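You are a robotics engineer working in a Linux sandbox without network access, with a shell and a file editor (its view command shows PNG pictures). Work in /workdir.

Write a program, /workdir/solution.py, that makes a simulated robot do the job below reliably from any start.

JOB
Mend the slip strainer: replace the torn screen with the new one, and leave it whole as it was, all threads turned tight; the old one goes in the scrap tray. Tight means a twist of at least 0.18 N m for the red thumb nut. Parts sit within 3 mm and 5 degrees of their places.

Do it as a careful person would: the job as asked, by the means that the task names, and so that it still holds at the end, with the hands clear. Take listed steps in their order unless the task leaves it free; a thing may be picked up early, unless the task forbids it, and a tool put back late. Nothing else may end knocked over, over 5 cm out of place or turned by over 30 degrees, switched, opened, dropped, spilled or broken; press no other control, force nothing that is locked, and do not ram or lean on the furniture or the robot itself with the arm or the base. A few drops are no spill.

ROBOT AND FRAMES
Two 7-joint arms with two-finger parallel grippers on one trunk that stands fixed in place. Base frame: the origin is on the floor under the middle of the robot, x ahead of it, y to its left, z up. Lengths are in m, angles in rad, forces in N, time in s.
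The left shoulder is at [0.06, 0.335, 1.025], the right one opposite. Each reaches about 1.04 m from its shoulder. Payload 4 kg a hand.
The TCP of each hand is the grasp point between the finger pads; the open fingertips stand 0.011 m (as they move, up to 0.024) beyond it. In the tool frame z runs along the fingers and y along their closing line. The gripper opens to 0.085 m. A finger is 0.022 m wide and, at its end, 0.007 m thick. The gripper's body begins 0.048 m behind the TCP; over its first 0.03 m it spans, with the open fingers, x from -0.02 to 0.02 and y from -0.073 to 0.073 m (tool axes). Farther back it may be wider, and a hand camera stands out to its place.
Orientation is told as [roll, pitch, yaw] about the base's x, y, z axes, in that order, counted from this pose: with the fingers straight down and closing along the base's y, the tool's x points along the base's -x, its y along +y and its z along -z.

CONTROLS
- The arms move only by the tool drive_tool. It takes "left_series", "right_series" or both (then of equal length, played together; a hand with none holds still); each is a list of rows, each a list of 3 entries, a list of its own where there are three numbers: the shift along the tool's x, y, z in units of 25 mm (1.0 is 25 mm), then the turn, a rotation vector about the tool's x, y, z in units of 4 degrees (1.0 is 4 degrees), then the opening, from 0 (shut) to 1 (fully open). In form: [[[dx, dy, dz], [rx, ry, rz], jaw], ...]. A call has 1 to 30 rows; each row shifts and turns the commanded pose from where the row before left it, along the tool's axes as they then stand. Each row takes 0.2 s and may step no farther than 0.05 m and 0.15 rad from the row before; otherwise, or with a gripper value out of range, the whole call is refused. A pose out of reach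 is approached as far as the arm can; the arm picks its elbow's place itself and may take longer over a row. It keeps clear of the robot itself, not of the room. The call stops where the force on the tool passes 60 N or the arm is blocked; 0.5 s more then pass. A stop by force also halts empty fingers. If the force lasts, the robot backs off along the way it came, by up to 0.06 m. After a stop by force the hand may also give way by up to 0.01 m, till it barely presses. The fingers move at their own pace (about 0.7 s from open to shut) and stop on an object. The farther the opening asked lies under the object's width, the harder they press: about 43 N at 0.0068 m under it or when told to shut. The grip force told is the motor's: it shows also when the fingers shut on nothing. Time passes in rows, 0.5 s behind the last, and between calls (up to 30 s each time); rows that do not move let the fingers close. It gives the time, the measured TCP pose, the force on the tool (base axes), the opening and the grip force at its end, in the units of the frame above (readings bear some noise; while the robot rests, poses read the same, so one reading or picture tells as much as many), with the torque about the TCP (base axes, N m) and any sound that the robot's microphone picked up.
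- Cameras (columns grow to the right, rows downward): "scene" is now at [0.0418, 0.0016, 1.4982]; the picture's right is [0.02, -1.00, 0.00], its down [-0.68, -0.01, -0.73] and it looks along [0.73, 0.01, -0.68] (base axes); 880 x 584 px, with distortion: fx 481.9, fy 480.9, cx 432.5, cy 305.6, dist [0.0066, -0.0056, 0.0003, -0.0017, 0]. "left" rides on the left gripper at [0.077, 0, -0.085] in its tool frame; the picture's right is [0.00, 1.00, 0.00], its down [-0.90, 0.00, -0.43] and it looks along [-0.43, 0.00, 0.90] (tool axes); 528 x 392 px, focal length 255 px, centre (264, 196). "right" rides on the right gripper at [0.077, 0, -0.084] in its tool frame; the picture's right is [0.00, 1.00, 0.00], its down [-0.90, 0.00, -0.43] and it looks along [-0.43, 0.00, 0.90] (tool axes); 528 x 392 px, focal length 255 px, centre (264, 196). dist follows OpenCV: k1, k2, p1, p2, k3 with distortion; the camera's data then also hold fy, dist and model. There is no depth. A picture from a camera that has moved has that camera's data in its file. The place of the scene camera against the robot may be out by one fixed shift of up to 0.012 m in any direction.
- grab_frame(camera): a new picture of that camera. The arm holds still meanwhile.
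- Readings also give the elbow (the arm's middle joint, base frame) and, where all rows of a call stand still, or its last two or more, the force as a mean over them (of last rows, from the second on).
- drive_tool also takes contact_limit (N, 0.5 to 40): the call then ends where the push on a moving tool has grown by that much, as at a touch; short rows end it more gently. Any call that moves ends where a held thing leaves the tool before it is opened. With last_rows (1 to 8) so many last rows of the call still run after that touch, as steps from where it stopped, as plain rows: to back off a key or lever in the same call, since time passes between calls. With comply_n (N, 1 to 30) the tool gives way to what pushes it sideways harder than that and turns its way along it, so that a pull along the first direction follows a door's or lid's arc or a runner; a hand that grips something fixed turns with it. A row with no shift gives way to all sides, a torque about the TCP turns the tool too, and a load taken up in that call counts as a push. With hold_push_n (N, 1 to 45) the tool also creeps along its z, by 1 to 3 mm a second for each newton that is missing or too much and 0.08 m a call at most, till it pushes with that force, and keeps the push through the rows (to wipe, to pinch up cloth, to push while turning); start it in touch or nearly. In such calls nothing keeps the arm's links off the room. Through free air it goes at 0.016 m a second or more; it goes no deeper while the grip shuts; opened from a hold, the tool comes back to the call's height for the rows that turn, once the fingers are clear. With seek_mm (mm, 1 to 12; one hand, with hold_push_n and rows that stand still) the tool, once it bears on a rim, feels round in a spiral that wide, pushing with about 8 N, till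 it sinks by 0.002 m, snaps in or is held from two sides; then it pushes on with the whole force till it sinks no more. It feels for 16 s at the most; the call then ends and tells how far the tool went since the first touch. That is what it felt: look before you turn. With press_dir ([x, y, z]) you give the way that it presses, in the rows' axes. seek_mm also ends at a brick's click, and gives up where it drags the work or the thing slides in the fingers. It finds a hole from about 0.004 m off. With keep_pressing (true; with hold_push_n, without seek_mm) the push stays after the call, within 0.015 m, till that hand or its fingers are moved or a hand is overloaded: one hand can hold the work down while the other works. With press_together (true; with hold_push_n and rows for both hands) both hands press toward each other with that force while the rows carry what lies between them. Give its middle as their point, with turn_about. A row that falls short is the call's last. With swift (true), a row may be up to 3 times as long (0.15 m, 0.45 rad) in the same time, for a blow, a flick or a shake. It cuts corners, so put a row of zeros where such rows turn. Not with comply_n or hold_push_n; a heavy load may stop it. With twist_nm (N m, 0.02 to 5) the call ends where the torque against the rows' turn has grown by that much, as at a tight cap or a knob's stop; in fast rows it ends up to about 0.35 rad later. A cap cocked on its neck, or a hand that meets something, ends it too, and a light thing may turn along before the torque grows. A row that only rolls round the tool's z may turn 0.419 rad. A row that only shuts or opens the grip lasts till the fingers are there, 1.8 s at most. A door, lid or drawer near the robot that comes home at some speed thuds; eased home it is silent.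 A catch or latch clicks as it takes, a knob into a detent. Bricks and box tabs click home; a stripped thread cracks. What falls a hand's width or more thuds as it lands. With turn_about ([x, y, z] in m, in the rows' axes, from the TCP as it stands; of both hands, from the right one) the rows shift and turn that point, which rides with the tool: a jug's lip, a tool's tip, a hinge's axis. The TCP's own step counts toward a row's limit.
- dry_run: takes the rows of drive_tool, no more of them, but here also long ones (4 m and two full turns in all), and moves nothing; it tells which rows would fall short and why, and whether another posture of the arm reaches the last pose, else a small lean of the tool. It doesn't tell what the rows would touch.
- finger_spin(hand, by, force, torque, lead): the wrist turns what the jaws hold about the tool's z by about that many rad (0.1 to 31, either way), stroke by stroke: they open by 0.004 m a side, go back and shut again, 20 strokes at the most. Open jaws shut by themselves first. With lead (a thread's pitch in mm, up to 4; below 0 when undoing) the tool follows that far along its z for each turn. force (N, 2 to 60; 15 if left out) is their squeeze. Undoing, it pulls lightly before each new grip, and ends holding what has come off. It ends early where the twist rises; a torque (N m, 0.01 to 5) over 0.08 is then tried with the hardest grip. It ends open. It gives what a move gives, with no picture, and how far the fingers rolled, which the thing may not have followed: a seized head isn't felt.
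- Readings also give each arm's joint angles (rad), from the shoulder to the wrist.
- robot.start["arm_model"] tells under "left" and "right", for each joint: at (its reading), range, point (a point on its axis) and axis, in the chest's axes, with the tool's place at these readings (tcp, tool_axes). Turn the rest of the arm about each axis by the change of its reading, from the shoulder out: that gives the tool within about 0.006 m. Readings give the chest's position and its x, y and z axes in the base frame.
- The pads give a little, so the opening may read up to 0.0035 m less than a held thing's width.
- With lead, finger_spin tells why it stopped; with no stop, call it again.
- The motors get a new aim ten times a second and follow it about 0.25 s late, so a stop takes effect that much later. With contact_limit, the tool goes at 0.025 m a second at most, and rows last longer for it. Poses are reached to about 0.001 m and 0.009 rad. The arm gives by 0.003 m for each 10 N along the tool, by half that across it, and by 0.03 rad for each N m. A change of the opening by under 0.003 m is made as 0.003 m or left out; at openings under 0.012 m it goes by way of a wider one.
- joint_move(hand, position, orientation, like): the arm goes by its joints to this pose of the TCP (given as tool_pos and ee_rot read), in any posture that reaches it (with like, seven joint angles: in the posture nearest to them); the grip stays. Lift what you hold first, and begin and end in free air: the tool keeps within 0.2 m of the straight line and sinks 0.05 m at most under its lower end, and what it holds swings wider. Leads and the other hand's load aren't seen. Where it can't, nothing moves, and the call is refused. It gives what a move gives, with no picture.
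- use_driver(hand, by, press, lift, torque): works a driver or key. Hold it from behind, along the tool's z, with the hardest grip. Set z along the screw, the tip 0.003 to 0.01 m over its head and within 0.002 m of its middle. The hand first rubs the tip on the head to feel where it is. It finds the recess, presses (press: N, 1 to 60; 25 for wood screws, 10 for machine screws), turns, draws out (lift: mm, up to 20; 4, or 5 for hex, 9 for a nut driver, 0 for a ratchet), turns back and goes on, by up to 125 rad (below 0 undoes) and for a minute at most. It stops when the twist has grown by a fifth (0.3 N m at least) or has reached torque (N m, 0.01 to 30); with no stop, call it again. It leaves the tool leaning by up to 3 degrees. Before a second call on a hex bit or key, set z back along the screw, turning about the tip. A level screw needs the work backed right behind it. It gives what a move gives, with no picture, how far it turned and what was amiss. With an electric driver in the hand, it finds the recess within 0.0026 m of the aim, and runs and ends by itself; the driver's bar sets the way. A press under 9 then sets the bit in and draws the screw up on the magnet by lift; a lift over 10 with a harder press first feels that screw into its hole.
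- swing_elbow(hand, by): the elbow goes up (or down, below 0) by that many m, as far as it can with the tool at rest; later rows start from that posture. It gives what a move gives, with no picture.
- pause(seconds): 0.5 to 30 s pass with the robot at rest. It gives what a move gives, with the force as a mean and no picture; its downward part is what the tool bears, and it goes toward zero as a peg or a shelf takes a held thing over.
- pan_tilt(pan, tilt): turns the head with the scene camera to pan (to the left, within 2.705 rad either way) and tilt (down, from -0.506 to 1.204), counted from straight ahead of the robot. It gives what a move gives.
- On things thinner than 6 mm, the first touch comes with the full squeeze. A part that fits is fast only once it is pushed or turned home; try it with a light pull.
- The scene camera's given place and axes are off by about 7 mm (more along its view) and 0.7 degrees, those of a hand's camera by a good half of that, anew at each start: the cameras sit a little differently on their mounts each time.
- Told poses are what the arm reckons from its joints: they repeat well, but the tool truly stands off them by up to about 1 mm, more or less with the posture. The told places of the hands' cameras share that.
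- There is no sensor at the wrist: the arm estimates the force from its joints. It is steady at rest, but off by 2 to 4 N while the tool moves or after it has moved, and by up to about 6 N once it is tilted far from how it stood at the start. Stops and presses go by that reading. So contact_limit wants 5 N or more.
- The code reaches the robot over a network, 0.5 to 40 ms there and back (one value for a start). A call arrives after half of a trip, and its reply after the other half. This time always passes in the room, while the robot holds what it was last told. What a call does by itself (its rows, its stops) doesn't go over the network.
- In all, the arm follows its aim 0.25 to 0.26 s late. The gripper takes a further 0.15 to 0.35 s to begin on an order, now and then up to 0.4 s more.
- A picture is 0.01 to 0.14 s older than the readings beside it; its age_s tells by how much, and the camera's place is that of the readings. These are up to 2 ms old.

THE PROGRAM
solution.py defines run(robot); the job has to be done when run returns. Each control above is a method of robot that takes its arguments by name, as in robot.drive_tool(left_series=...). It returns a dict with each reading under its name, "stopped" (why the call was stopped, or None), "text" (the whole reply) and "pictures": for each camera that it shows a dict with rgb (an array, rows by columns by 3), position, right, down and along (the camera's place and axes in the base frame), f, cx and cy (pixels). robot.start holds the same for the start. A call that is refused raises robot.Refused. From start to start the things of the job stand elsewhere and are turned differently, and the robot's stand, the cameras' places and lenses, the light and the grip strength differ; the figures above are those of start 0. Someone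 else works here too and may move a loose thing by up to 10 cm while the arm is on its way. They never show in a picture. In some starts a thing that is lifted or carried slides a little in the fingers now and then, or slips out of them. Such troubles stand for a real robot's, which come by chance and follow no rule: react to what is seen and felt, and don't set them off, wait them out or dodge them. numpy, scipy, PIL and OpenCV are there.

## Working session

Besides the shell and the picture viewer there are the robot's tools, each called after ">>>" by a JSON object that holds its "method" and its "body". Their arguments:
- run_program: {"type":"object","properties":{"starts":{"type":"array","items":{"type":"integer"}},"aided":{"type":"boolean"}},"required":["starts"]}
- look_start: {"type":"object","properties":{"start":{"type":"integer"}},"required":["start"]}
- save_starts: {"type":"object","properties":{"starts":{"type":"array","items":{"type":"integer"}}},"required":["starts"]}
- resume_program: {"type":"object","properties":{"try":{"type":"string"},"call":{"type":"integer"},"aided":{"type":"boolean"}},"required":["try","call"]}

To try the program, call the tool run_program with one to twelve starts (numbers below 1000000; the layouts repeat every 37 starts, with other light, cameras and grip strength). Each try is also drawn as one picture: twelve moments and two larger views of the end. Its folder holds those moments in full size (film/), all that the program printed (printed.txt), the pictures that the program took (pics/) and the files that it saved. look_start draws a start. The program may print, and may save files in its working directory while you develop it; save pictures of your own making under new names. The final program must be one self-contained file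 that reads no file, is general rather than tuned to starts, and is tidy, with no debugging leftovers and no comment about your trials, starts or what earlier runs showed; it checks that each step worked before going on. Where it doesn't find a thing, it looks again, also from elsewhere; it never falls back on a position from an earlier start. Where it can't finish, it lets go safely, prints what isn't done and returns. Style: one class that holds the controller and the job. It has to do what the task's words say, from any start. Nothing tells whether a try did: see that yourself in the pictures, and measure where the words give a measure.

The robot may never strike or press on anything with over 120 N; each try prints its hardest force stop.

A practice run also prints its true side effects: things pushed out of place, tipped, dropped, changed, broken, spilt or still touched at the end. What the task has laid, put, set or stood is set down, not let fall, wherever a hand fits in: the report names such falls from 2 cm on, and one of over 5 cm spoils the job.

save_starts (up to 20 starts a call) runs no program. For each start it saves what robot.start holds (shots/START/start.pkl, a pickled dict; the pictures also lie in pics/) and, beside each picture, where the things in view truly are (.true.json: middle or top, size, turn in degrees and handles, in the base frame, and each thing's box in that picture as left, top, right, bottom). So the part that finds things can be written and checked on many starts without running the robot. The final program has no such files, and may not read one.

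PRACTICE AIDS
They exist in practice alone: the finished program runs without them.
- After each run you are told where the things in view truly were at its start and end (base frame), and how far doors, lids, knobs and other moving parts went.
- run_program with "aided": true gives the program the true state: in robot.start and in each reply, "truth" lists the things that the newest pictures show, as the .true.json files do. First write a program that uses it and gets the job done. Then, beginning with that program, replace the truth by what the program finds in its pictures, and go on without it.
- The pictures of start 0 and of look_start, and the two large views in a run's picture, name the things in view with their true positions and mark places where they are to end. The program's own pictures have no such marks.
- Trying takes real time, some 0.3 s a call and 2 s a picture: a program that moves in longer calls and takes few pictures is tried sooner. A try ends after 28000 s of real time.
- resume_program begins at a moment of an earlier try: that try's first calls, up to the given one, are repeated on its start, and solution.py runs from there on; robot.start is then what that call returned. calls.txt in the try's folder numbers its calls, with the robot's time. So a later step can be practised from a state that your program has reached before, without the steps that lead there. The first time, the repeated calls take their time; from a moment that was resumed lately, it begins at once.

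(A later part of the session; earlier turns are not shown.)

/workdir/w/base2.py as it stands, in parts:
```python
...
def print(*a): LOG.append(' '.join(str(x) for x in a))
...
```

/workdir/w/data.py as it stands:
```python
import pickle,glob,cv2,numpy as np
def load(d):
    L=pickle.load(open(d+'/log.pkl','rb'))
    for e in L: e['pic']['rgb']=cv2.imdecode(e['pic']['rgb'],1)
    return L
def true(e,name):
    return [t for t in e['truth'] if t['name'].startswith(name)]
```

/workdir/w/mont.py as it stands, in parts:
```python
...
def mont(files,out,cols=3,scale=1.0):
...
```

View /workdir/w/a.png

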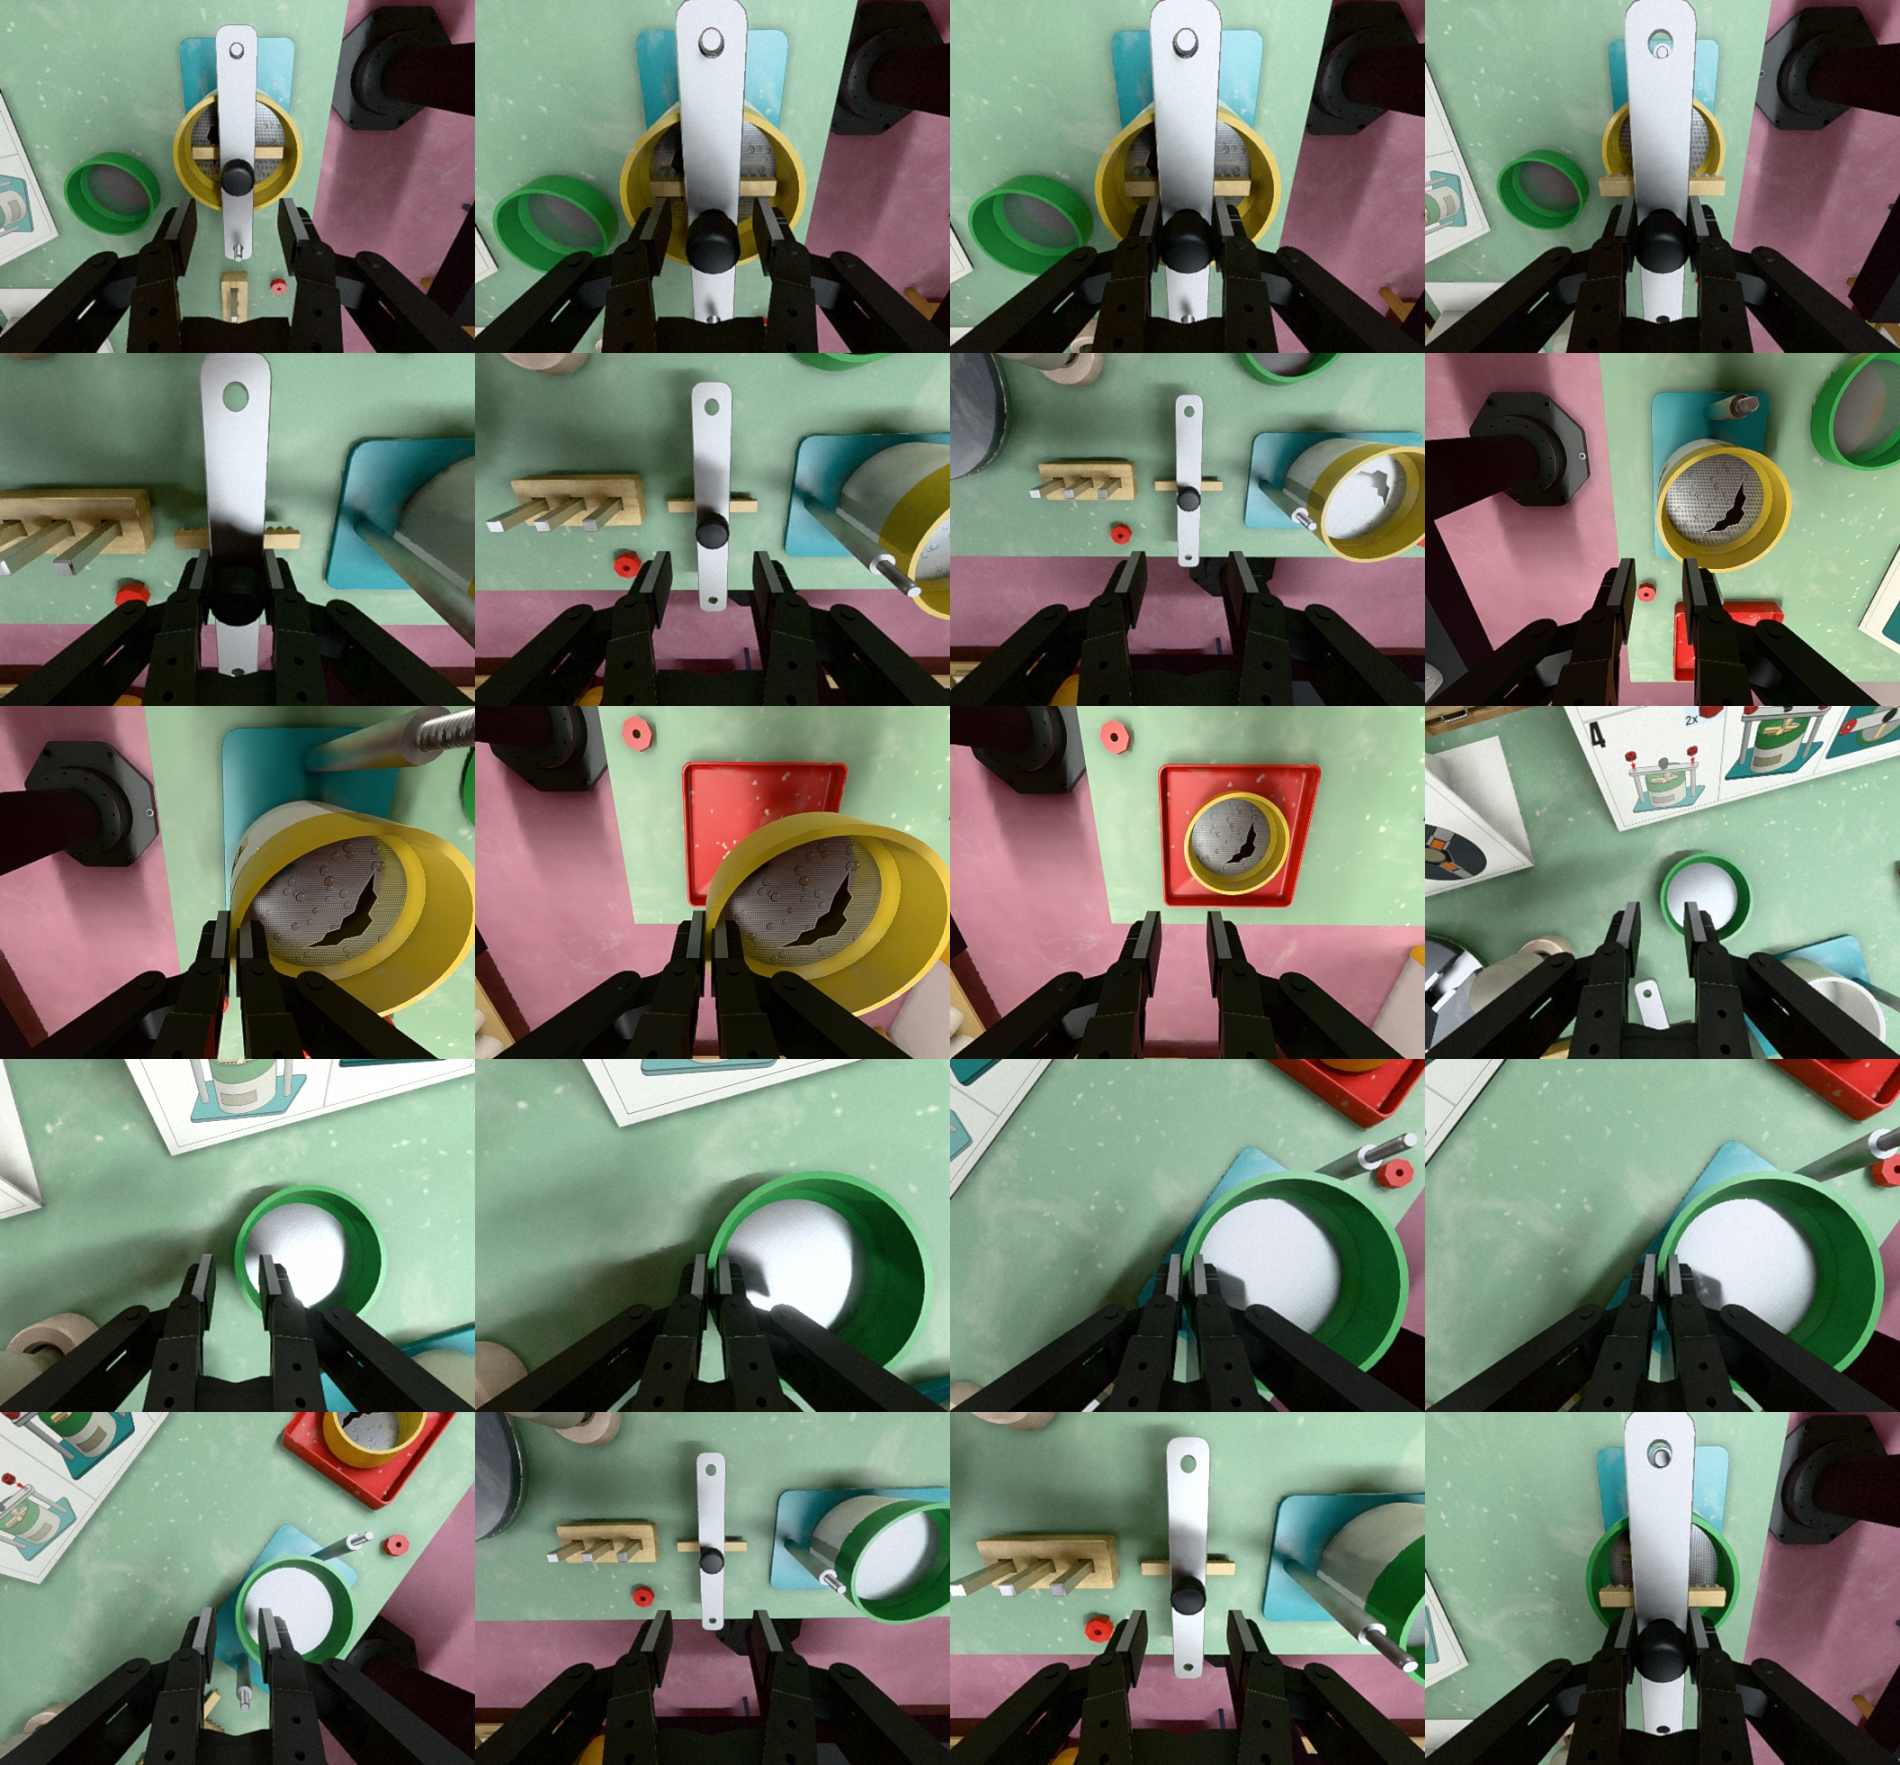

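```bash
cd /workdir && sed -n 124,150p runs/007_start0/log.txt | cut -c1-260; cat > w/t1.py <<'E'
import sys; sys.path.insert(0,'w')
from data import *; from mont import mont
L=load('runs/007_start0')
ix=[i for i,e in enumerate(L) if 'brush' in e['tag'] or 'bridge' in e['tag']][-8:]
mont([cv2.cvtColor(L[i]['pic']['rgb'],cv2.COLOR_RGB2BGR) for i in ix],'w/a.png',4,0.9)
E
python3 w/t1.py; for s in 37 74 111 148 185 222 259; do echo $s; grep -n -i "stop\|thud\|left the\|heard" runs/007_start$s/log.txt | cut -c1-150 | grep -v "twist\|come off\|touch\|grown" | head -5; done
```

```text
    pic left [('new s', [0.6, 0.047, 0.827], 9.0, 0)]
120 l go t 628.2 [0.5998, 0.2319, 0.9499] [0.004, 0.003, 3.136] F [-0.4, 0.9, 0.9] Tz 0.19 w 0.0468 0.0 j47 1.276 -0.068
    pic left [('brush', [0.6, 0.232, 0.781], 1.0, 0)]
122 l go t 629.8 [0.5999, 0.2322, 0.8701] [-0.002, -0.003, -3.124] F [-1.0, 2.2, -0.2] Tz 0.08 w 0.0468 0.1 j47 1.386 -0.075
    pic left [('brush', [0.6, 0.232, 0.781], 1.0, 0)]
124 l go t 632.1 [0.5998, 0.2326, 0.8075] [-0.002, -0.003, -3.124] F [-0.4, 1.1, 0.4] Tz 0.02 w 0.0468 0.1 j47 1.445 -0.045
125 l grip t 634.3 [0.5995, 0.2325, 0.8086] [0.0, -0.003, -3.124] F [-0.6, 0.3, 2.0] Tz 0.16 w 0.028 42.8 j47 1.445 -0.044
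    pic left [('brush', [0.6, 0.233, 0.781], 1.0, 0)]
127 l go t 636.5 [0.5987, 0.2329, 0.959] [-0.002, -0.001, -3.122] F [0.2, 0.7, -1.8] Tz 0.1 w 0.0255 42.4 j47 1.255 -0.089
128 l go t 639.8 [0.5998, 0.0454, 0.9604] [-0.004, 0.002, 1.574] F [-2.1, -0.1, -1.8] Tz 0.2 w 0.0255 42.7 j47 0.941 1.025
    pic left [('brush', [0.601, 0.057, 0.919], -78.0, 32)]
130 l go t 641.2 [0.5986, 0.0327, 0.9183] [-0.018, -0.004, 1.574] F [-4.2, -1.0, 8.6] Tz 0.22 w 0.0255 42.2 j47 1.016 0.991
OFFSET [ 1. -2.  0.]
    pic left [('brush', [0.601, 0.045, 0.877], -76.0, 33)]
132 l go t 642.4 [0.5987, 0.0316, 0.9176] [-0.009, -0.002, 1.567] F [-4.7, -0.6, 15.4] Tz 0.23 w 0.0255 43.1 j47 1.0 1.0
    pic left [('brush', [0.601, 0.044, 0.877], -75.0, 33)]
134 l touch t 643.9 [0.5977, 0.0296, 0.9161] [-0.01, 0.003, 1.566] F [-4.3, -2.0, -0.7] Tz 0.17 w 0.0255 42.7 j47 1.011 0.998
        ["stopped in row 5 (left hand): the force on the tool changed by as much as was asked; the commanded pose now lies on the row's line, as far along as the tool got"]
    pic left [('brush', [0.6, 0.042, 0.875], -73.0, 32)]
136 l seek t 647.0 [0.5975, 0.0304, 0.9086] [-0.017, -0.002, 1.585] F [-1.2, -0.6, -0.1] Tz 0.11 w 0.0255 43.3 j47 1.031 0.976
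        ['the left tool went since the first touch: [-0.0003, 0.0023, -0.0052]', 'stopped in row 3 (left hand): it sank and bears again, or is held from two sides; the commanded pose is now the measured one']
    pic left [('brush', [0.599, 0.04, 0.866], -73.0, 25)]
138 l grip t 648.9 [0.5976, 0.0299, 0.9086] [-0.016, -0.002, 1.585] F [-1.4, -0.9, 0.9] Tz 0.07 w 0.0476 0.0 j47 1.03 0.976
139 l go t 650.2 [0.5975, 0.0301, 0.9596] [-0.017, -0.002, 1.585] F [-0.9, 1.4, -0.1] Tz -0.1 w 0.0476 0.1 j47 0.929 0.984
    pic left [('new s', [0.597, 0.045, 0.827], 12.0, 0), ('brush', [0.597, 0.053, 0.854], -70.0, 3)]
141 l go t 653.4 [0.5248, 0.3298, 0.9593] [-0.002, 0.002, 1.573] F [0.7, 1.1, 1.9] Tz 0.04 w 0.0476 0.1 j47 1.569 1.497
142 l go t 655.4 [0.5252, 0.3301, 0.8298] [0.002, 0.002, 1.565] F [-1.4, 1.5, 2.7] Tz -0.08 w 0.0476 0.0 j47 1.74 1.48
37
24:        ["stopped in row 13 (right hand): the force on the tool changed by as much as was asked; the commanded pose now lies on the row's line, as 
51:        ["stopped in row 15 (left hand): the force on the tool changed by as much as was asked; the commanded pose now lies on the row's line, as f
70:        ["stopped in row 16 (left hand): the force on the tool changed by as much as was asked; the commanded pose now lies on the row's line, as f
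90:        ["stopped in row 16 (right hand): the force on the tool changed by as much as was asked; the commanded pose now lies on the row's line, as 
117:        ["stopped in row 21 (left hand): the force on the tool changed by as much as was asked; the commanded pose now lies on the row's line, as 
74
24:        ["stopped in row 15 (right hand): the force on the tool changed by as much as was asked; the commanded pose now lies on the row's line, as 
51:        ["stopped in row 12 (left hand): the force on the tool changed by as much as was asked; the commanded pose now lies on the row's line, as f
70:        ["stopped in row 16 (left hand): the force on the tool changed by as much as was asked; the commanded pose now lies on the row's line, as f
90:        ["stopped in row 15 (right hand): the force on the tool changed by as much as was asked; the commanded pose now lies on the row's line, as 
117:        ["stopped in row 18 (left hand): the force on the tool changed by as much as was asked; the commanded pose now lies on the row's line, as 
111
24:        ["stopped in row 17 (right hand): the force on the tool changed by as much as was asked; the commanded pose now lies on the row's line, as 
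51:        ["stopped in row 15 (left hand): the force on the tool changed by as much as was asked; the commanded pose now lies on the row's line, as f
70:        ["stopped in row 15 (left hand): the force on the tool changed by as much as was asked; the commanded pose now lies on the row's line, as f
90:        ["stopped in row 15 (right hand): the force on the tool changed by as much as was asked; the commanded pose now lies on the row's line, as 
117:        ["stopped in row 19 (left hand): the force on the tool changed by as much as was asked; the commanded pose now lies on the row's line, as 
148
24:        ["stopped in row 15 (right hand): the force on the tool changed by as much as was asked; the commanded pose now lies on the row's line, as 
51:        ["stopped in row 15 (left hand): the force on the tool changed by as much as was asked; the commanded pose now lies on the row's line, as f
70:        ["stopped in row 16 (left hand): the force on the tool changed by as much as was asked; the commanded pose now lies on the row's line, as f
90:        ["stopped in row 15 (right hand): the force on the tool changed by as much as was asked; the commanded pose now lies on the row's line, as 
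117:        ["stopped in row 20 (left hand): the force on the tool changed by as much as was asked; the commanded pose now lies on the row's line, as 
185
24:        ["stopped in row 15 (right hand): the force on the tool changed by as much as was asked; the commanded pose now lies on the row's line, as 
51:        ["stopped in row 14 (left hand): the force on the tool changed by as much as was asked; the commanded pose now lies on the row's line, as f
70:        ["stopped in row 15 (left hand): the force on the tool changed by as much as was asked; the commanded pose now lies on the row's line, as f
90:        ["stopped in row 15 (right hand): the force on the tool changed by as much as was asked; the commanded pose now lies on the row's line, as 
117:        ["stopped in row 20 (left hand): the force on the tool changed by as much as was asked; the commanded pose now lies on the row's line, as 
222
24:        ["stopped in row 14 (right hand): the force on the tool changed by as much as was asked; the commanded pose now lies on the row's line, as 
51:        ["stopped in row 13 (left hand): the force on the tool changed by as much as was asked; the commanded pose now lies on the row's line, as f
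70:        ["stopped in row 15 (left hand): the force on the tool changed by as much as was asked; the commanded pose now lies on the row's line, as f
90:        ["stopped in row 16 (right hand): the force on the tool changed by as much as was asked; the commanded pose now lies on the row's line, as 
117:        ["stopped in row 21 (left hand): the force on the tool changed by as much as was asked; the commanded pose now lies on the row's line, as 
259
24:        ["stopped in row 15 (right hand): the force on the tool changed by as much as was asked; the commanded pose now lies on the row's line, as 
51:        ["stopped in row 16 (left hand): the force on the tool changed by as much as was asked; the commanded pose now lies on the row's line, as f
70:        ["stopped in row 15 (left hand): the force on the tool changed by as much as was asked; the commanded pose now lies on the row's line, as f
90:        ["stopped in row 15 (right hand): the force on the tool changed by as much as was asked; the commanded pose now lies on the row's line, as 
117:        ["stopped in row 20 (left hand): the force on the tool changed by as much as was asked; the commanded pose now lies on the row's line, as 
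```

View /workdir/w/a.png

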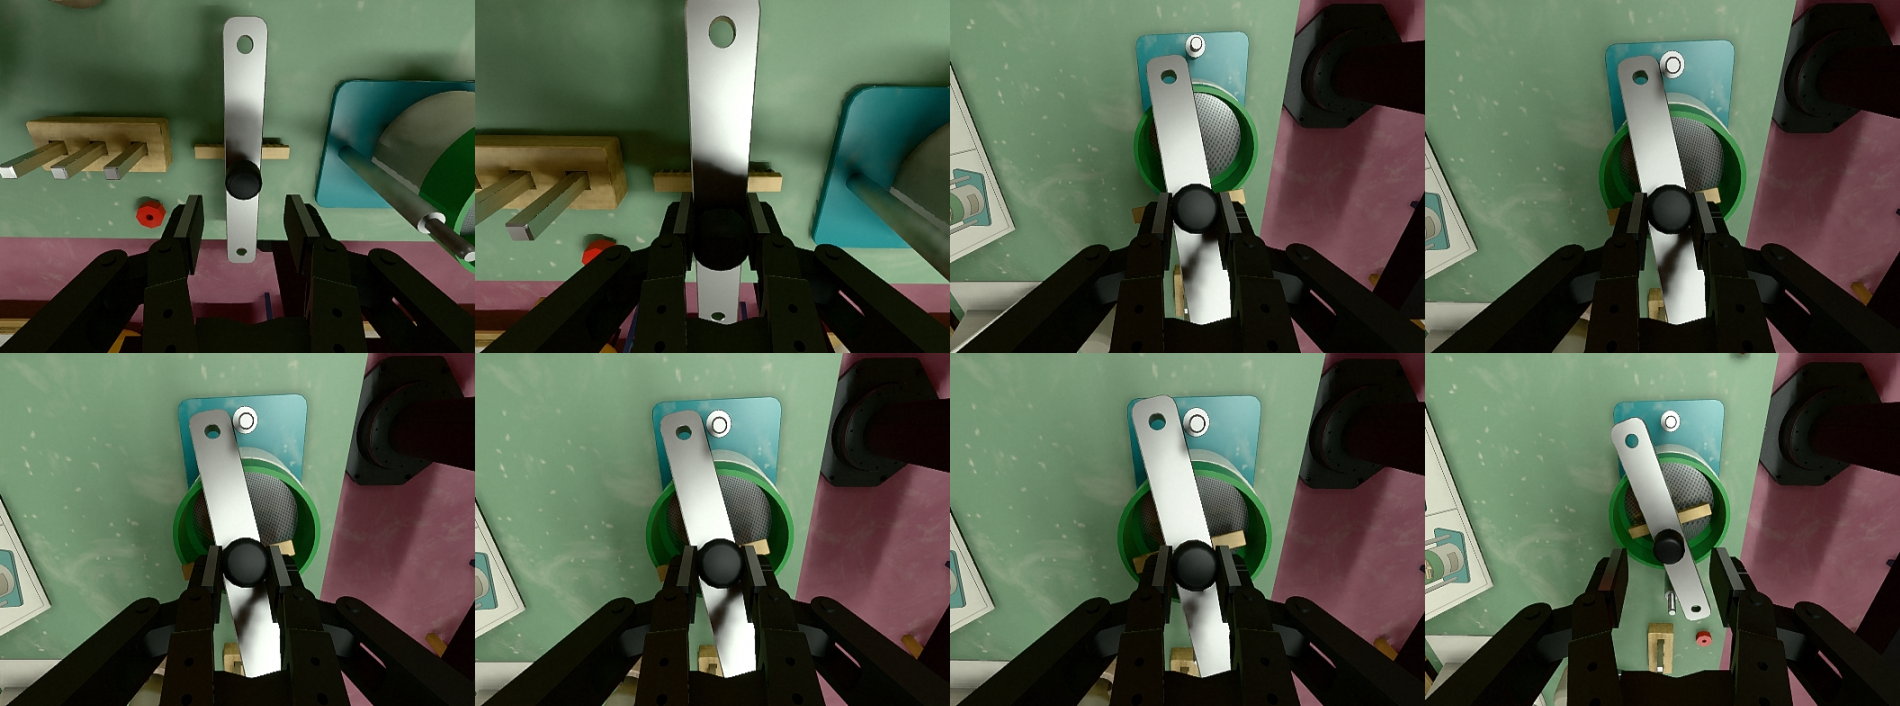

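```bash
cd /workdir && cat > w/t2.py <<'E'
import json,glob,numpy as np
for s in range(37):
    f=glob.glob('shots/%d/pics/*scene.true.json'%s)[0]; T=json.load(open(f))
    T=T if isinstance(T,list) else T.get('things',T)
    def g(n): return [np.array(t.get('centre',t.get('top'))) for t in T if t['name'].startswith(n)]
    def d(p): return [round(float(np.hypot(p[0]-0.06,p[1]-0.335*k)),3) for k in (1,-1)]
    st=g('strainer'); 
    if not st: print(s,'none'); continue
    yaw=np.radians([t['yaw'] for t in T if t['name'].startswith('strainer')][0]); u=np.array([np.cos(yaw),np.sin(yaw),0])*0.085
    print(s,st[0][:2],d(st[0]),'nuts',min(d(st[0]+u)),min(d(st[0]-u)),'new',[(p[:2].tolist(),min(d(p))) for p in g('new')],'tray',[(p[:2].tolist(),d(p)[1]) for p in g('mend')])
E
python3 w/t2.py; cat > w/t1.py <<'E'
import sys; sys.path.insert(0,'w')
from data import *; from mont import mont
L=load('runs/007_start111'); M=load('runs/007_start148')
def c(e,x,y,w=200,h=150): return cv2.resize(cv2.cvtColor(e['pic']['rgb'],cv2.COLOR_RGB2BGR)[y:y+h,x:x+w],(600,450),interpolation=cv2.INTER_CUBIC)
k=[i for i,e in enumerate(M) if any(t['name'].startswith('brush') and t['tilt']>20 for t in e['truth'])]
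print([(i,M[i]['tag']) for i in k], true(M[k[-1]],'brush'))
mont([c(L[1],170,20),c(L[2],0,40),c(L[6],160,160),c(L[23],330,90,198,198),c(L[40],220,80,260,220),c(L[1],0,0,260,200)]+[c(M[i],0,0,880,600) for i in k[:2]]+[c(M[k[-1]],250,230,300,220)],'w/a.png',3,1)
E
python3 w/t1.py
```

```text
0 [0.599 0.046] [0.612, 0.66] nuts 0.615 0.576 new [([0.769, 0.131], 0.738)] tray [([0.65, -0.228], 0.6)]
1 [0.6   0.117] [0.582, 0.704] nuts 0.613 0.563 new [([0.764, 0.062], 0.755)] tray [([0.65, -0.228], 0.6)]
2 [0.649 0.096] [0.636, 0.73] nuts 0.66 0.622 new [([0.808, 0.193], 0.761)] tray [([0.7, -0.178], 0.659)]
3 [ 0.685 -0.055] [0.737, 0.685] nuts 0.666 0.685 new [([0.75, 0.18], 0.707)] tray [([0.65, -0.278], 0.593)]
4 [0.603 0.025] [0.625, 0.651] nuts 0.63 0.569 new [([0.718, 0.238], 0.665)] tray [([0.65, -0.228], 0.6)]
5 [0.633 0.022] [0.653, 0.675] nuts 0.634 0.617 new [([0.824, 0.179], 0.78)] tray [([0.724, -0.221], 0.674)]
6 [0.606 0.038] [0.622, 0.661] nuts 0.615 0.588 new [([0.768, 0.074], 0.755)] tray [([0.65, -0.278], 0.593)]
7 [0.631 0.041] [0.642, 0.684] nuts 0.655 0.595 new [([0.66, 0.246], 0.607)] tray [([0.65, -0.178], 0.611)]
8 [0.663 0.028] [0.677, 0.704] nuts 0.644 0.666 new [([0.795, 0.236], 0.742)] tray [([0.65, -0.228], 0.6)]
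9 [0.621 0.127] [0.598, 0.727] nuts 0.637 0.57 new [([0.794, 0.234], 0.741)] tray [([0.7, -0.178], 0.659)]
10 [0.588 0.08 ] [0.586, 0.672] nuts 0.64 0.537 new [([0.756, 0.213], 0.707)] tray [([0.65, -0.228], 0.6)]
11 [0.639 0.091] [0.628, 0.719] nuts 0.653 0.615 new [([0.827, 0.124], 0.795)] tray [([0.7, -0.178], 0.659)]
12 [0.652 0.015] [0.673, 0.688] nuts 0.668 0.619 new [([0.827, 0.037], 0.823)] tray [([0.7, -0.228], 0.649)]
13 [0.628 0.108] [0.612, 0.72] nuts 0.649 0.584 new [([0.796, 0.06], 0.786)] tray [([0.622, -0.18], 0.583)]
14 [ 0.682 -0.047] [0.73, 0.685] nuts 0.649 0.695 new [([0.749, 0.168], 0.709)] tray [([0.7, -0.278], 0.643)]
15 [0.62  0.105] [0.605, 0.712] nuts 0.64 0.581 new [([0.788, 0.207], 0.739)] tray [([0.7, -0.178], 0.659)]
16 [0.596 0.223] [0.548, 0.774] nuts 0.578 0.529 new [([0.767, 0.253], 0.712)] tray [([0.654, -0.051], 0.658)]
17 [0.666 0.058] [0.666, 0.722] nuts 0.685 0.63 new [([0.832, 0.04], 0.826)] tray [([0.688, -0.206], 0.641)]
18 [0.644 0.16 ] [0.61, 0.766] nuts 0.63 0.601 new [([0.813, 0.135], 0.779)] tray [([0.7, -0.128], 0.673)]
19 [0.652 0.094] [0.639, 0.731] nuts 0.671 0.618 new [([0.817, 0.024], 0.818)] tray [([0.718, -0.168], 0.679)]
20 [0.67  0.199] [0.625, 0.811] nuts 0.649 0.612 new [([0.831, 0.092], 0.808)] tray [([0.642, -0.106], 0.625)]
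21 [ 0.693 -0.015] [0.723, 0.709] nuts 0.668 0.693 new [([0.717, 0.236], 0.664)] tray [([0.65, -0.228], 0.6)]
22 [0.591 0.126] [0.571, 0.703] nuts 0.619 0.531 new [([0.818, 0.257], 0.762)] tray [([0.673, -0.125], 0.648)]
23 [ 0.602 -0.04 ] [0.659, 0.617] nuts 0.585 0.611 new [([0.794, 0.075], 0.779)] tray [([0.65, -0.278], 0.593)]
24 [0.635 0.076] [0.631, 0.707] nuts 0.666 0.595 new [([0.809, 0.143], 0.773)] tray [([0.7, -0.178], 0.659)]
25 [0.664 0.077] [0.657, 0.731] nuts 0.679 0.637 new [([0.845, 0.093], 0.821)] tray [([0.716, -0.17], 0.676)]
26 [0.644 0.122] [0.622, 0.742] nuts 0.66 0.594 new [([0.761, 0.335], 0.701)] tray [([0.65, -0.128], 0.625)]
27 [0.591 0.145] [0.564, 0.716] nuts 0.591 0.549 new [([0.763, 0.217], 0.713)] tray [([0.669, -0.109], 0.65)]
28 [0.622 0.111] [0.605, 0.717] nuts 0.635 0.586 new [([0.799, 0.161], 0.759)] tray [([0.7, -0.178], 0.659)]
29 [0.655 0.072] [0.651, 0.721] nuts 0.667 0.633 new [([0.827, 0.089], 0.805)] tray [([0.664, -0.215], 0.616)]
30 [0.677 0.023] [0.691, 0.713] nuts 0.671 0.662 new [([0.846, 0.061], 0.832)] tray [([0.755, -0.223], 0.704)]
31 [ 0.696 -0.066] [0.752, 0.691] nuts 0.671 0.702 new [([0.751, 0.152], 0.715)] tray [([0.7, -0.278], 0.643)]
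32 [ 0.576 -0.03 ] [0.632, 0.599] nuts 0.561 0.587 new [([0.749, -0.086], 0.733)] tray [([0.65, -0.278], 0.593)]
33 [ 0.682 -0.062] [0.738, 0.679] nuts 0.647 0.699 new [([0.622, 0.167], 0.587)] tray [([0.65, -0.278], 0.593)]
34 [ 0.614 -0.102] [0.706, 0.601] nuts 0.572 0.64 new [([0.705, 0.097], 0.688)] tray [([0.65, -0.328], 0.59)]
35 [0.634 0.107] [0.618, 0.724] nuts 0.658 0.587 new [([0.799, 0.086], 0.78)] tray [([0.7, -0.178], 0.659)]
36 [0.6   0.106] [0.587, 0.697] nuts 0.637 0.545 new [([0.773, 0.181], 0.729)] tray [([0.65, -0.228], 0.6)]
[(43, 'held brush'), (44, 'fail'), (45, 'fail'), (46, 'fail')] [{'name': 'brush bridge', 'centre': [0.663, 0.239, 0.793], 'size': [0.2, 0.088, 0.082], 'yaw': 7.0, 'tilt': 48, 'foot_top_z': [0.69, 0.896]}]
```

View /workdir/w/a.png

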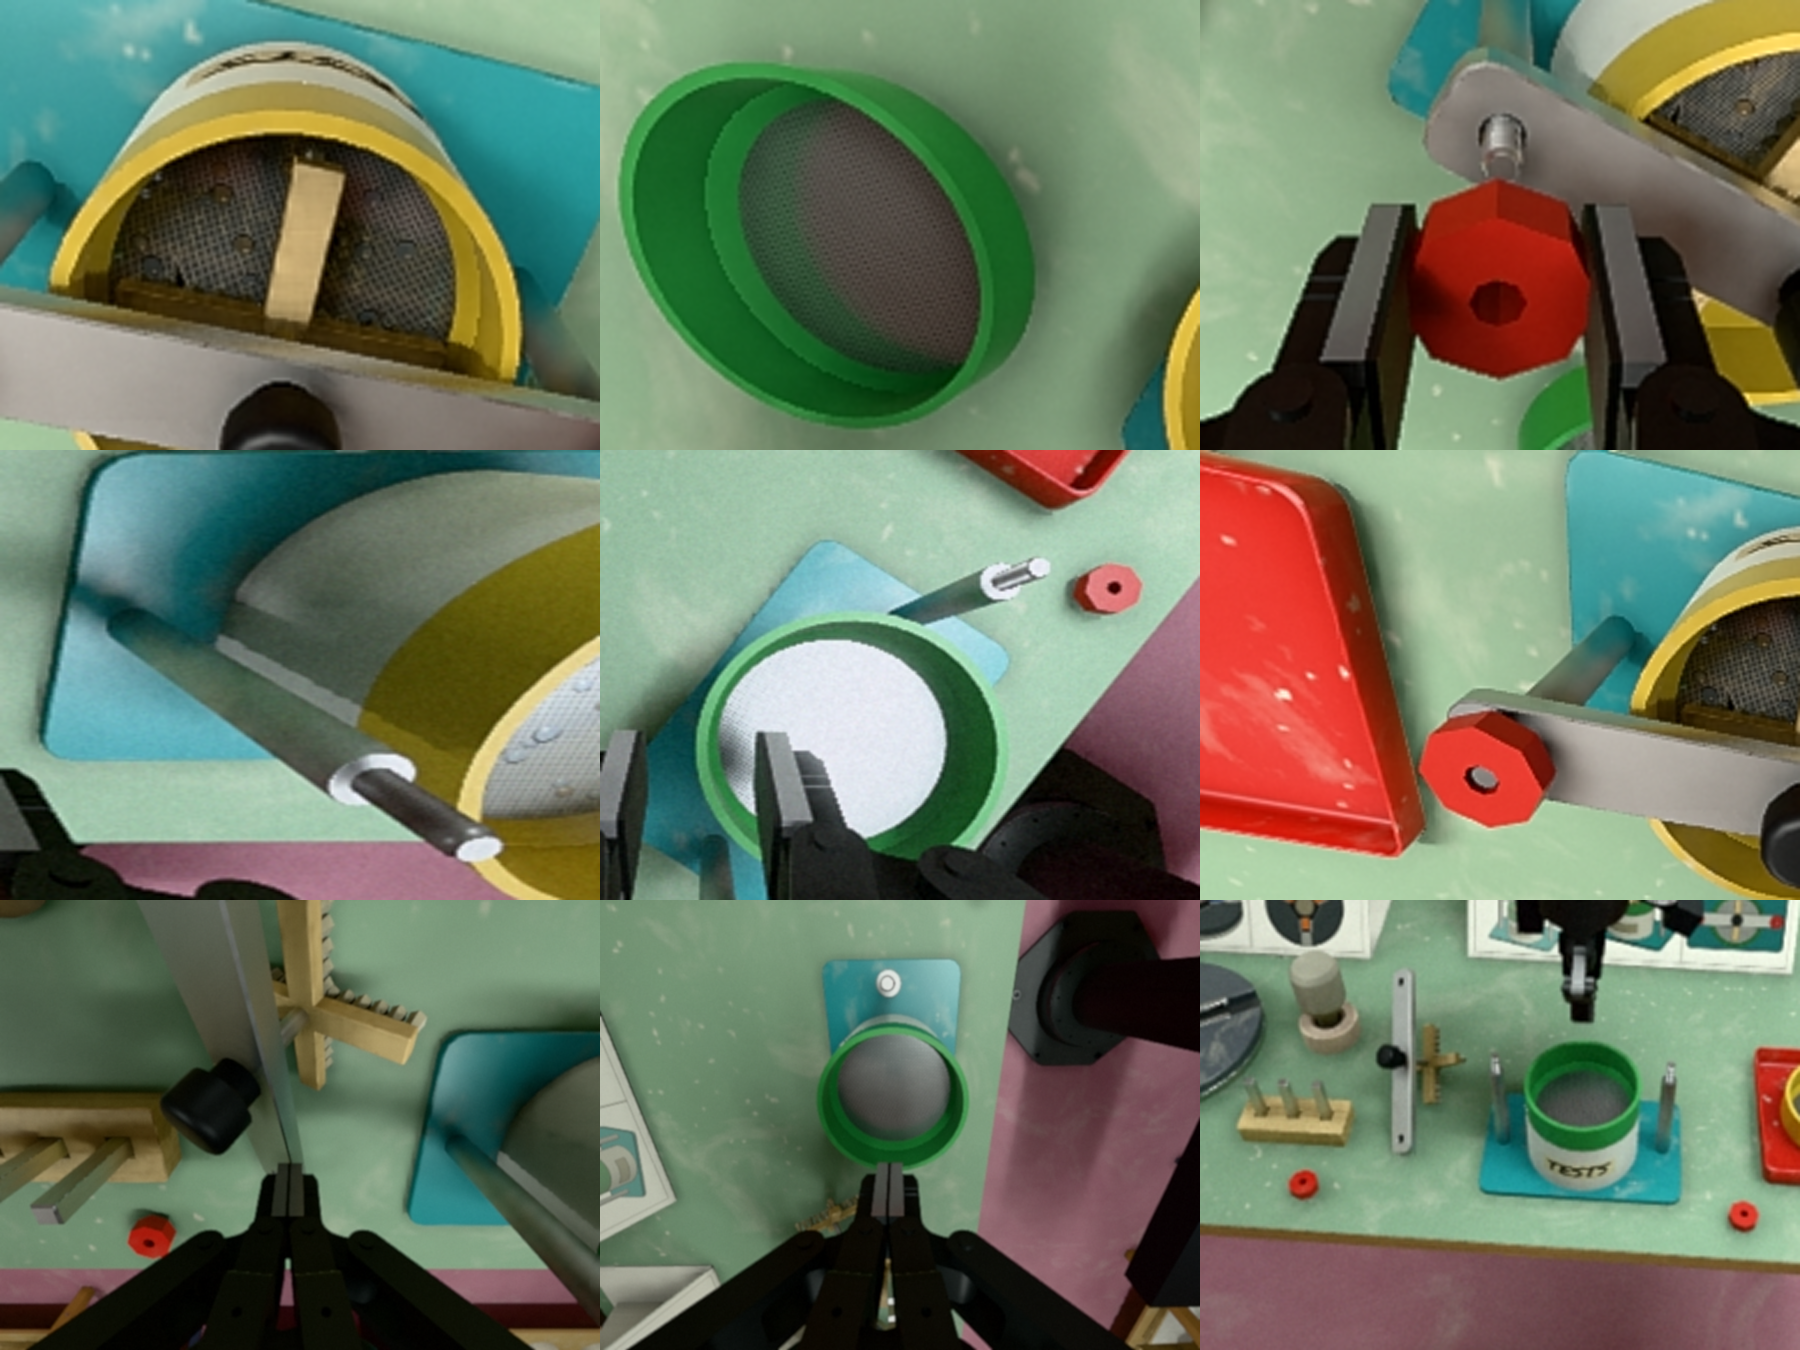

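```bash
cd /workdir && cat > w/t3.py <<'E'
import sys; sys.path.insert(0,'w')
from data import *; from mont import mont
import glob
ims=[]
for d in sorted(glob.glob('runs/006_*'))[:12]:
    L=load(d); out=[]
    for cam in ('scene','left','right'):
        H=np.zeros((250,250)); modes=[]
        for e in L:
            if e['cam']!=cam: continue
            im=cv2.GaussianBlur(e['pic']['rgb'].astype(np.float32),(0,0),1)
            l=np.log(im+6); a=l[...,0]-l[...,1]; b=l[...,2]-l[...,1]; ok=im.max(2)>35
            h,_,_=np.histogram2d(b[ok],a[ok],250,[[-2.5,2.5]]*2); H+=h
            t=ok&(a<-0.1)&(a>-0.5)&(b<-0.05)&(b>-0.5)
            modes.append((round(float(np.median(a[t])),2),round(float(np.median(b[t])),2),int(np.median(im[t][:,1]))))
        out.append(H); 
        if cam!='right': print(d[-7:],cam,modes[:5])
    H=np.log1p(out[1]+out[2])[60:180,30:240]; I=cv2.applyColorMap((H/H.max()*255).astype(np.uint8),cv2.COLORMAP_INFERNO); I=cv2.resize(I,None,fx=3,fy=3,interpolation=cv2.INTER_NEAREST)
    for v in np.arange(-1.5,2.1,0.5): cv2.line(I,(int((v*50+95)*3),0),(int((v*50+95)*3),999),(90,90,90) if v else (255,255,255)); cv2.line(I,(0,int((v*50+65)*3)),(999,int((v*50+65)*3)),(90,90,90) if v else (255,255,255))
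    ims.append(I)
mont(ims[:6],'w/a.png',3,1)
E
python3 w/t3.py
```

```text
_start1 scene [(-0.25, -0.16, 169)]
_start1 left [(-0.31, -0.17, 181), (-0.3, -0.17, 165), (-0.31, -0.17, 182), (-0.31, -0.17, 182), (-0.31, -0.16, 170)]
start14 scene [(-0.22, -0.26, 146)]
start14 left [(-0.21, -0.26, 138), (-0.2, -0.25, 144), (-0.19, -0.25, 152), (-0.2, -0.26, 150), (-0.2, -0.26, 138)]
start16 scene [(-0.27, -0.2, 149)]
start16 left [(-0.24, -0.22, 134), (-0.25, -0.23, 127), (-0.24, -0.22, 139), (-0.25, -0.23, 123), (-0.25, -0.23, 108)]
start20 scene [(-0.24, -0.24, 173)]
start20 left [(-0.22, -0.26, 170), (-0.22, -0.26, 153), (-0.23, -0.26, 145), (-0.23, -0.26, 155), (-0.23, -0.27, 139)]
start21 scene [(-0.23, -0.22, 167)]
start21 left [(-0.28, -0.14, 143), (-0.26, -0.12, 181), (-0.27, -0.13, 168), (-0.27, -0.13, 177), (-0.27, -0.13, 148)]
start26 scene [(-0.23, -0.2, 162)]
start26 left [(-0.25, -0.21, 155), (-0.24, -0.2, 162), (-0.24, -0.2, 167), (-0.24, -0.2, 180), (-0.24, -0.2, 166)]
_start3 scene [(-0.22, -0.22, 151)]
_start3 left [(-0.24, -0.21, 138), (-0.23, -0.19, 152), (-0.23, -0.19, 155), (-0.23, -0.2, 158), (-0.24, -0.2, 146)]
start30 scene [(-0.24, -0.19, 161)]
start30 left [(-0.21, -0.22, 160), (-0.21, -0.22, 163), (-0.21, -0.22, 157), (-0.21, -0.22, 171), (-0.21, -0.22, 145)]
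start31 scene [(-0.2, -0.21, 172)]
start31 left [(-0.27, -0.16, 163), (-0.26, -0.14, 182), (-0.26, -0.15, 159), (-0.26, -0.15, 182), (-0.26, -0.15, 162)]
start32 scene [(-0.26, -0.18, 168)]
start32 left [(-0.33, -0.15, 162), (-0.33, -0.15, 156), (-0.33, -0.15, 171), (-0.34, -0.15, 166), (-0.33, -0.14, 154)]
start34 scene [(-0.23, -0.15, 180)]
start34 left [(-0.22, -0.17, 195), (-0.23, -0.18, 172), (-0.22, -0.17, 181), (-0.23, -0.18, 181), (-0.22, -0.17, 172)]
_start7 scene [(-0.25, -0.15, 183)]
_start7 left [(-0.27, -0.14, 182), (-0.27, -0.13, 187), (-0.27, -0.14, 184), (-0.28, -0.14, 192), (-0.28, -0.14, 166)]
```

View /workdir/w/a.png

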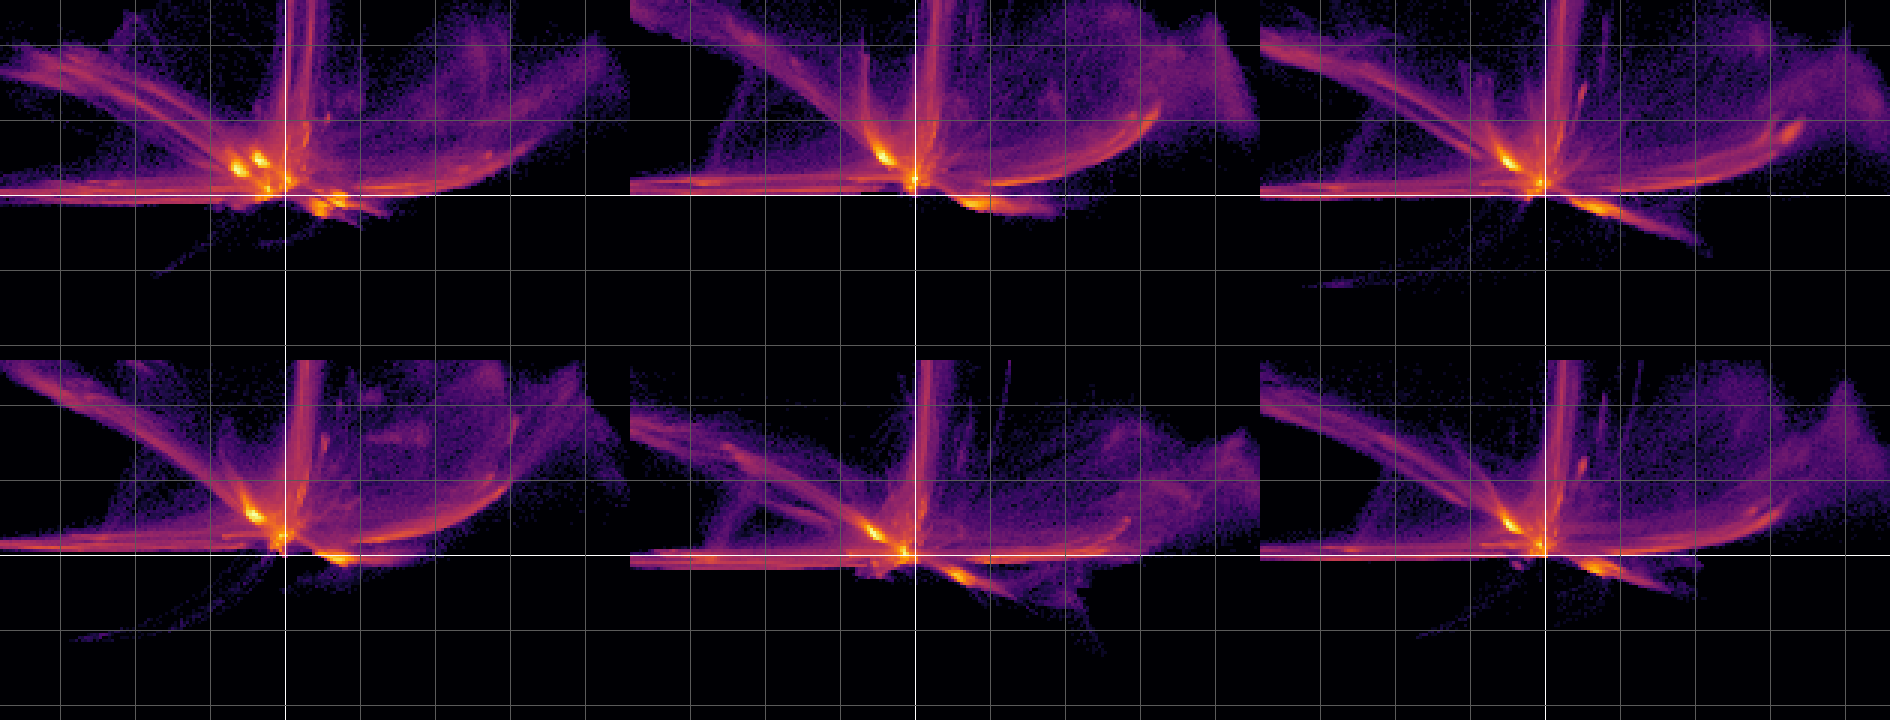

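```bash
cd /workdir && cat > w/vis.py <<'E'
from types import SimpleNamespace as Record

import cv2
import numpy as np
from scipy.optimize import least_squares
from scipy.spatial.transform import Rotation

TABLE = 0.74
UP = np.array([0.0, 0.0, 1.0])
TABLE_CHROMA = np.array([-0.24, -0.17])


def frame(place=(0, 0, 0), yaw=0.0, pitch=0.0, roll=0.0):
    pose = np.eye(4)
    pose[:3, :3] = Rotation.from_euler('xyz', [roll, pitch, yaw]).as_matrix()
    pose[:3, 3] = place
    return pose


def apply(pose, points):
    return np.asarray(points) @ pose[:3, :3].T + pose[:3, 3]


def nudged(pose, step, axes=np.eye(3)):
    """The pose shifted by step[:3] and turned about its own origin by step[3:], in the given axes."""
    new = pose.copy()
    new[:3, :3] = Rotation.from_rotvec(axes @ step[3:]).as_matrix() @ pose[:3, :3]
    new[:3, 3] += axes @ step[:3]
    return new


def circle(radius, z, sides=48, x=0.0, phase=0.0):
    angle = np.arange(sides) * 2 * np.pi / sides + phase
    return np.c_[x + radius * np.cos(angle), radius * np.sin(angle), np.full(sides, z)]


def rectangle(length, width, corner, z):
    arc = circle(corner, z, 24, phase=np.pi / 24)
    return arc + np.sign(arc) * [length / 2 - corner, width / 2 - corner, 0]


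def ramp(value, zero, one):
    return np.clip((value - zero) / (one - zero), 0, 1)


def chroma(image):
    log = np.log(image + 8)
    return np.dstack([log[..., 0] - log[..., 1], log[..., 2] - log[..., 1]])


def colour_cast(rgb):
    """How far the table's colour in this picture lies from its colour in neutral light."""
    image = cv2.blur(rgb.astype(np.float32), (5, 5))
    values = chroma(image)[image[..., 1] > 70] - TABLE_CHROMA
    cast = np.array([0.0, -0.03])
    for radius in (0.16, 0.1, 0.06):
        near = values[np.linalg.norm(values - cast, axis=1) < radius]
        if len(near) > 2000:
            cast = np.median(near, axis=0)
    return cast


def colour_maps(rgb):
    """For each material, how much each pixel looks like it (0 to 1)."""
    image = cv2.GaussianBlur(rgb.astype(np.float32), (0, 0), 0.7)
    a, b = np.moveaxis(chroma(image) - colour_cast(rgb).astype(np.float32), 2, 0)
    hue, strength, light = np.degrees(np.arctan2(b, a)), np.hypot(a, b), image.max(axis=2)

    def near(middle, spread):
        return ramp(np.abs((hue - middle + 180) % 360 - 180), spread + 8, spread)

    lit = ramp(light, 15, 30)
    return {
        'red': near(-14, 20) * ramp(strength, 0.3, 0.6) * lit,
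        'green': near(-152, 12) * ramp(strength, 0.42, 0.6) * lit,
        'yellow': near(-84, 12) * ramp(strength, 0.25, 0.55) * lit,
        'teal': near(176, 14) * ramp(strength, 0.12, 0.25) * lit,
        'wood': near(-72, 14) * ramp(strength, 0.15, 0.3) * lit,
        'grey': ramp(np.maximum(strength * 0.7, -a - 0.7 * b - 0.03), 0.22, 0.12),
        'black': ramp(light, 70, 40),
        'table': near(-135, 22) * ramp(strength, 0.1, 0.18) * ramp(strength, 0.62, 0.5) * lit,
    }
E
cat > w/t4.py <<'E'
import sys; sys.path.insert(0,'w')
from data import *; from mont import mont; from vis import *
COL=dict(red=(0,0,255),green=(0,255,0),yellow=(0,255,255),teal=(255,200,0),grey=(200,200,200),table=(40,90,40))
ims=[]
for d,i in (('006_start1',0),('006_start7',2),('006_start21',3),('006_start34',7),('007_start111',39),('007_start111',22),('007_start222',46),('007_start259',7)):
    e=load('runs/'+d)[i]; m=colour_maps(e['pic']['rgb'])
    v=sum(m[k][...,None]*np.array(c) for k,c in COL.items()).clip(0,255).astype(np.uint8)
    ims+=[cv2.resize(x,(528,392),interpolation=cv2.INTER_AREA) for x in (e['pic']['rgb'][...,::-1],v)]
mont(ims,'w/a.png',4,0.9)
E
python3 w/t4.py
```

```text
(no output)
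```

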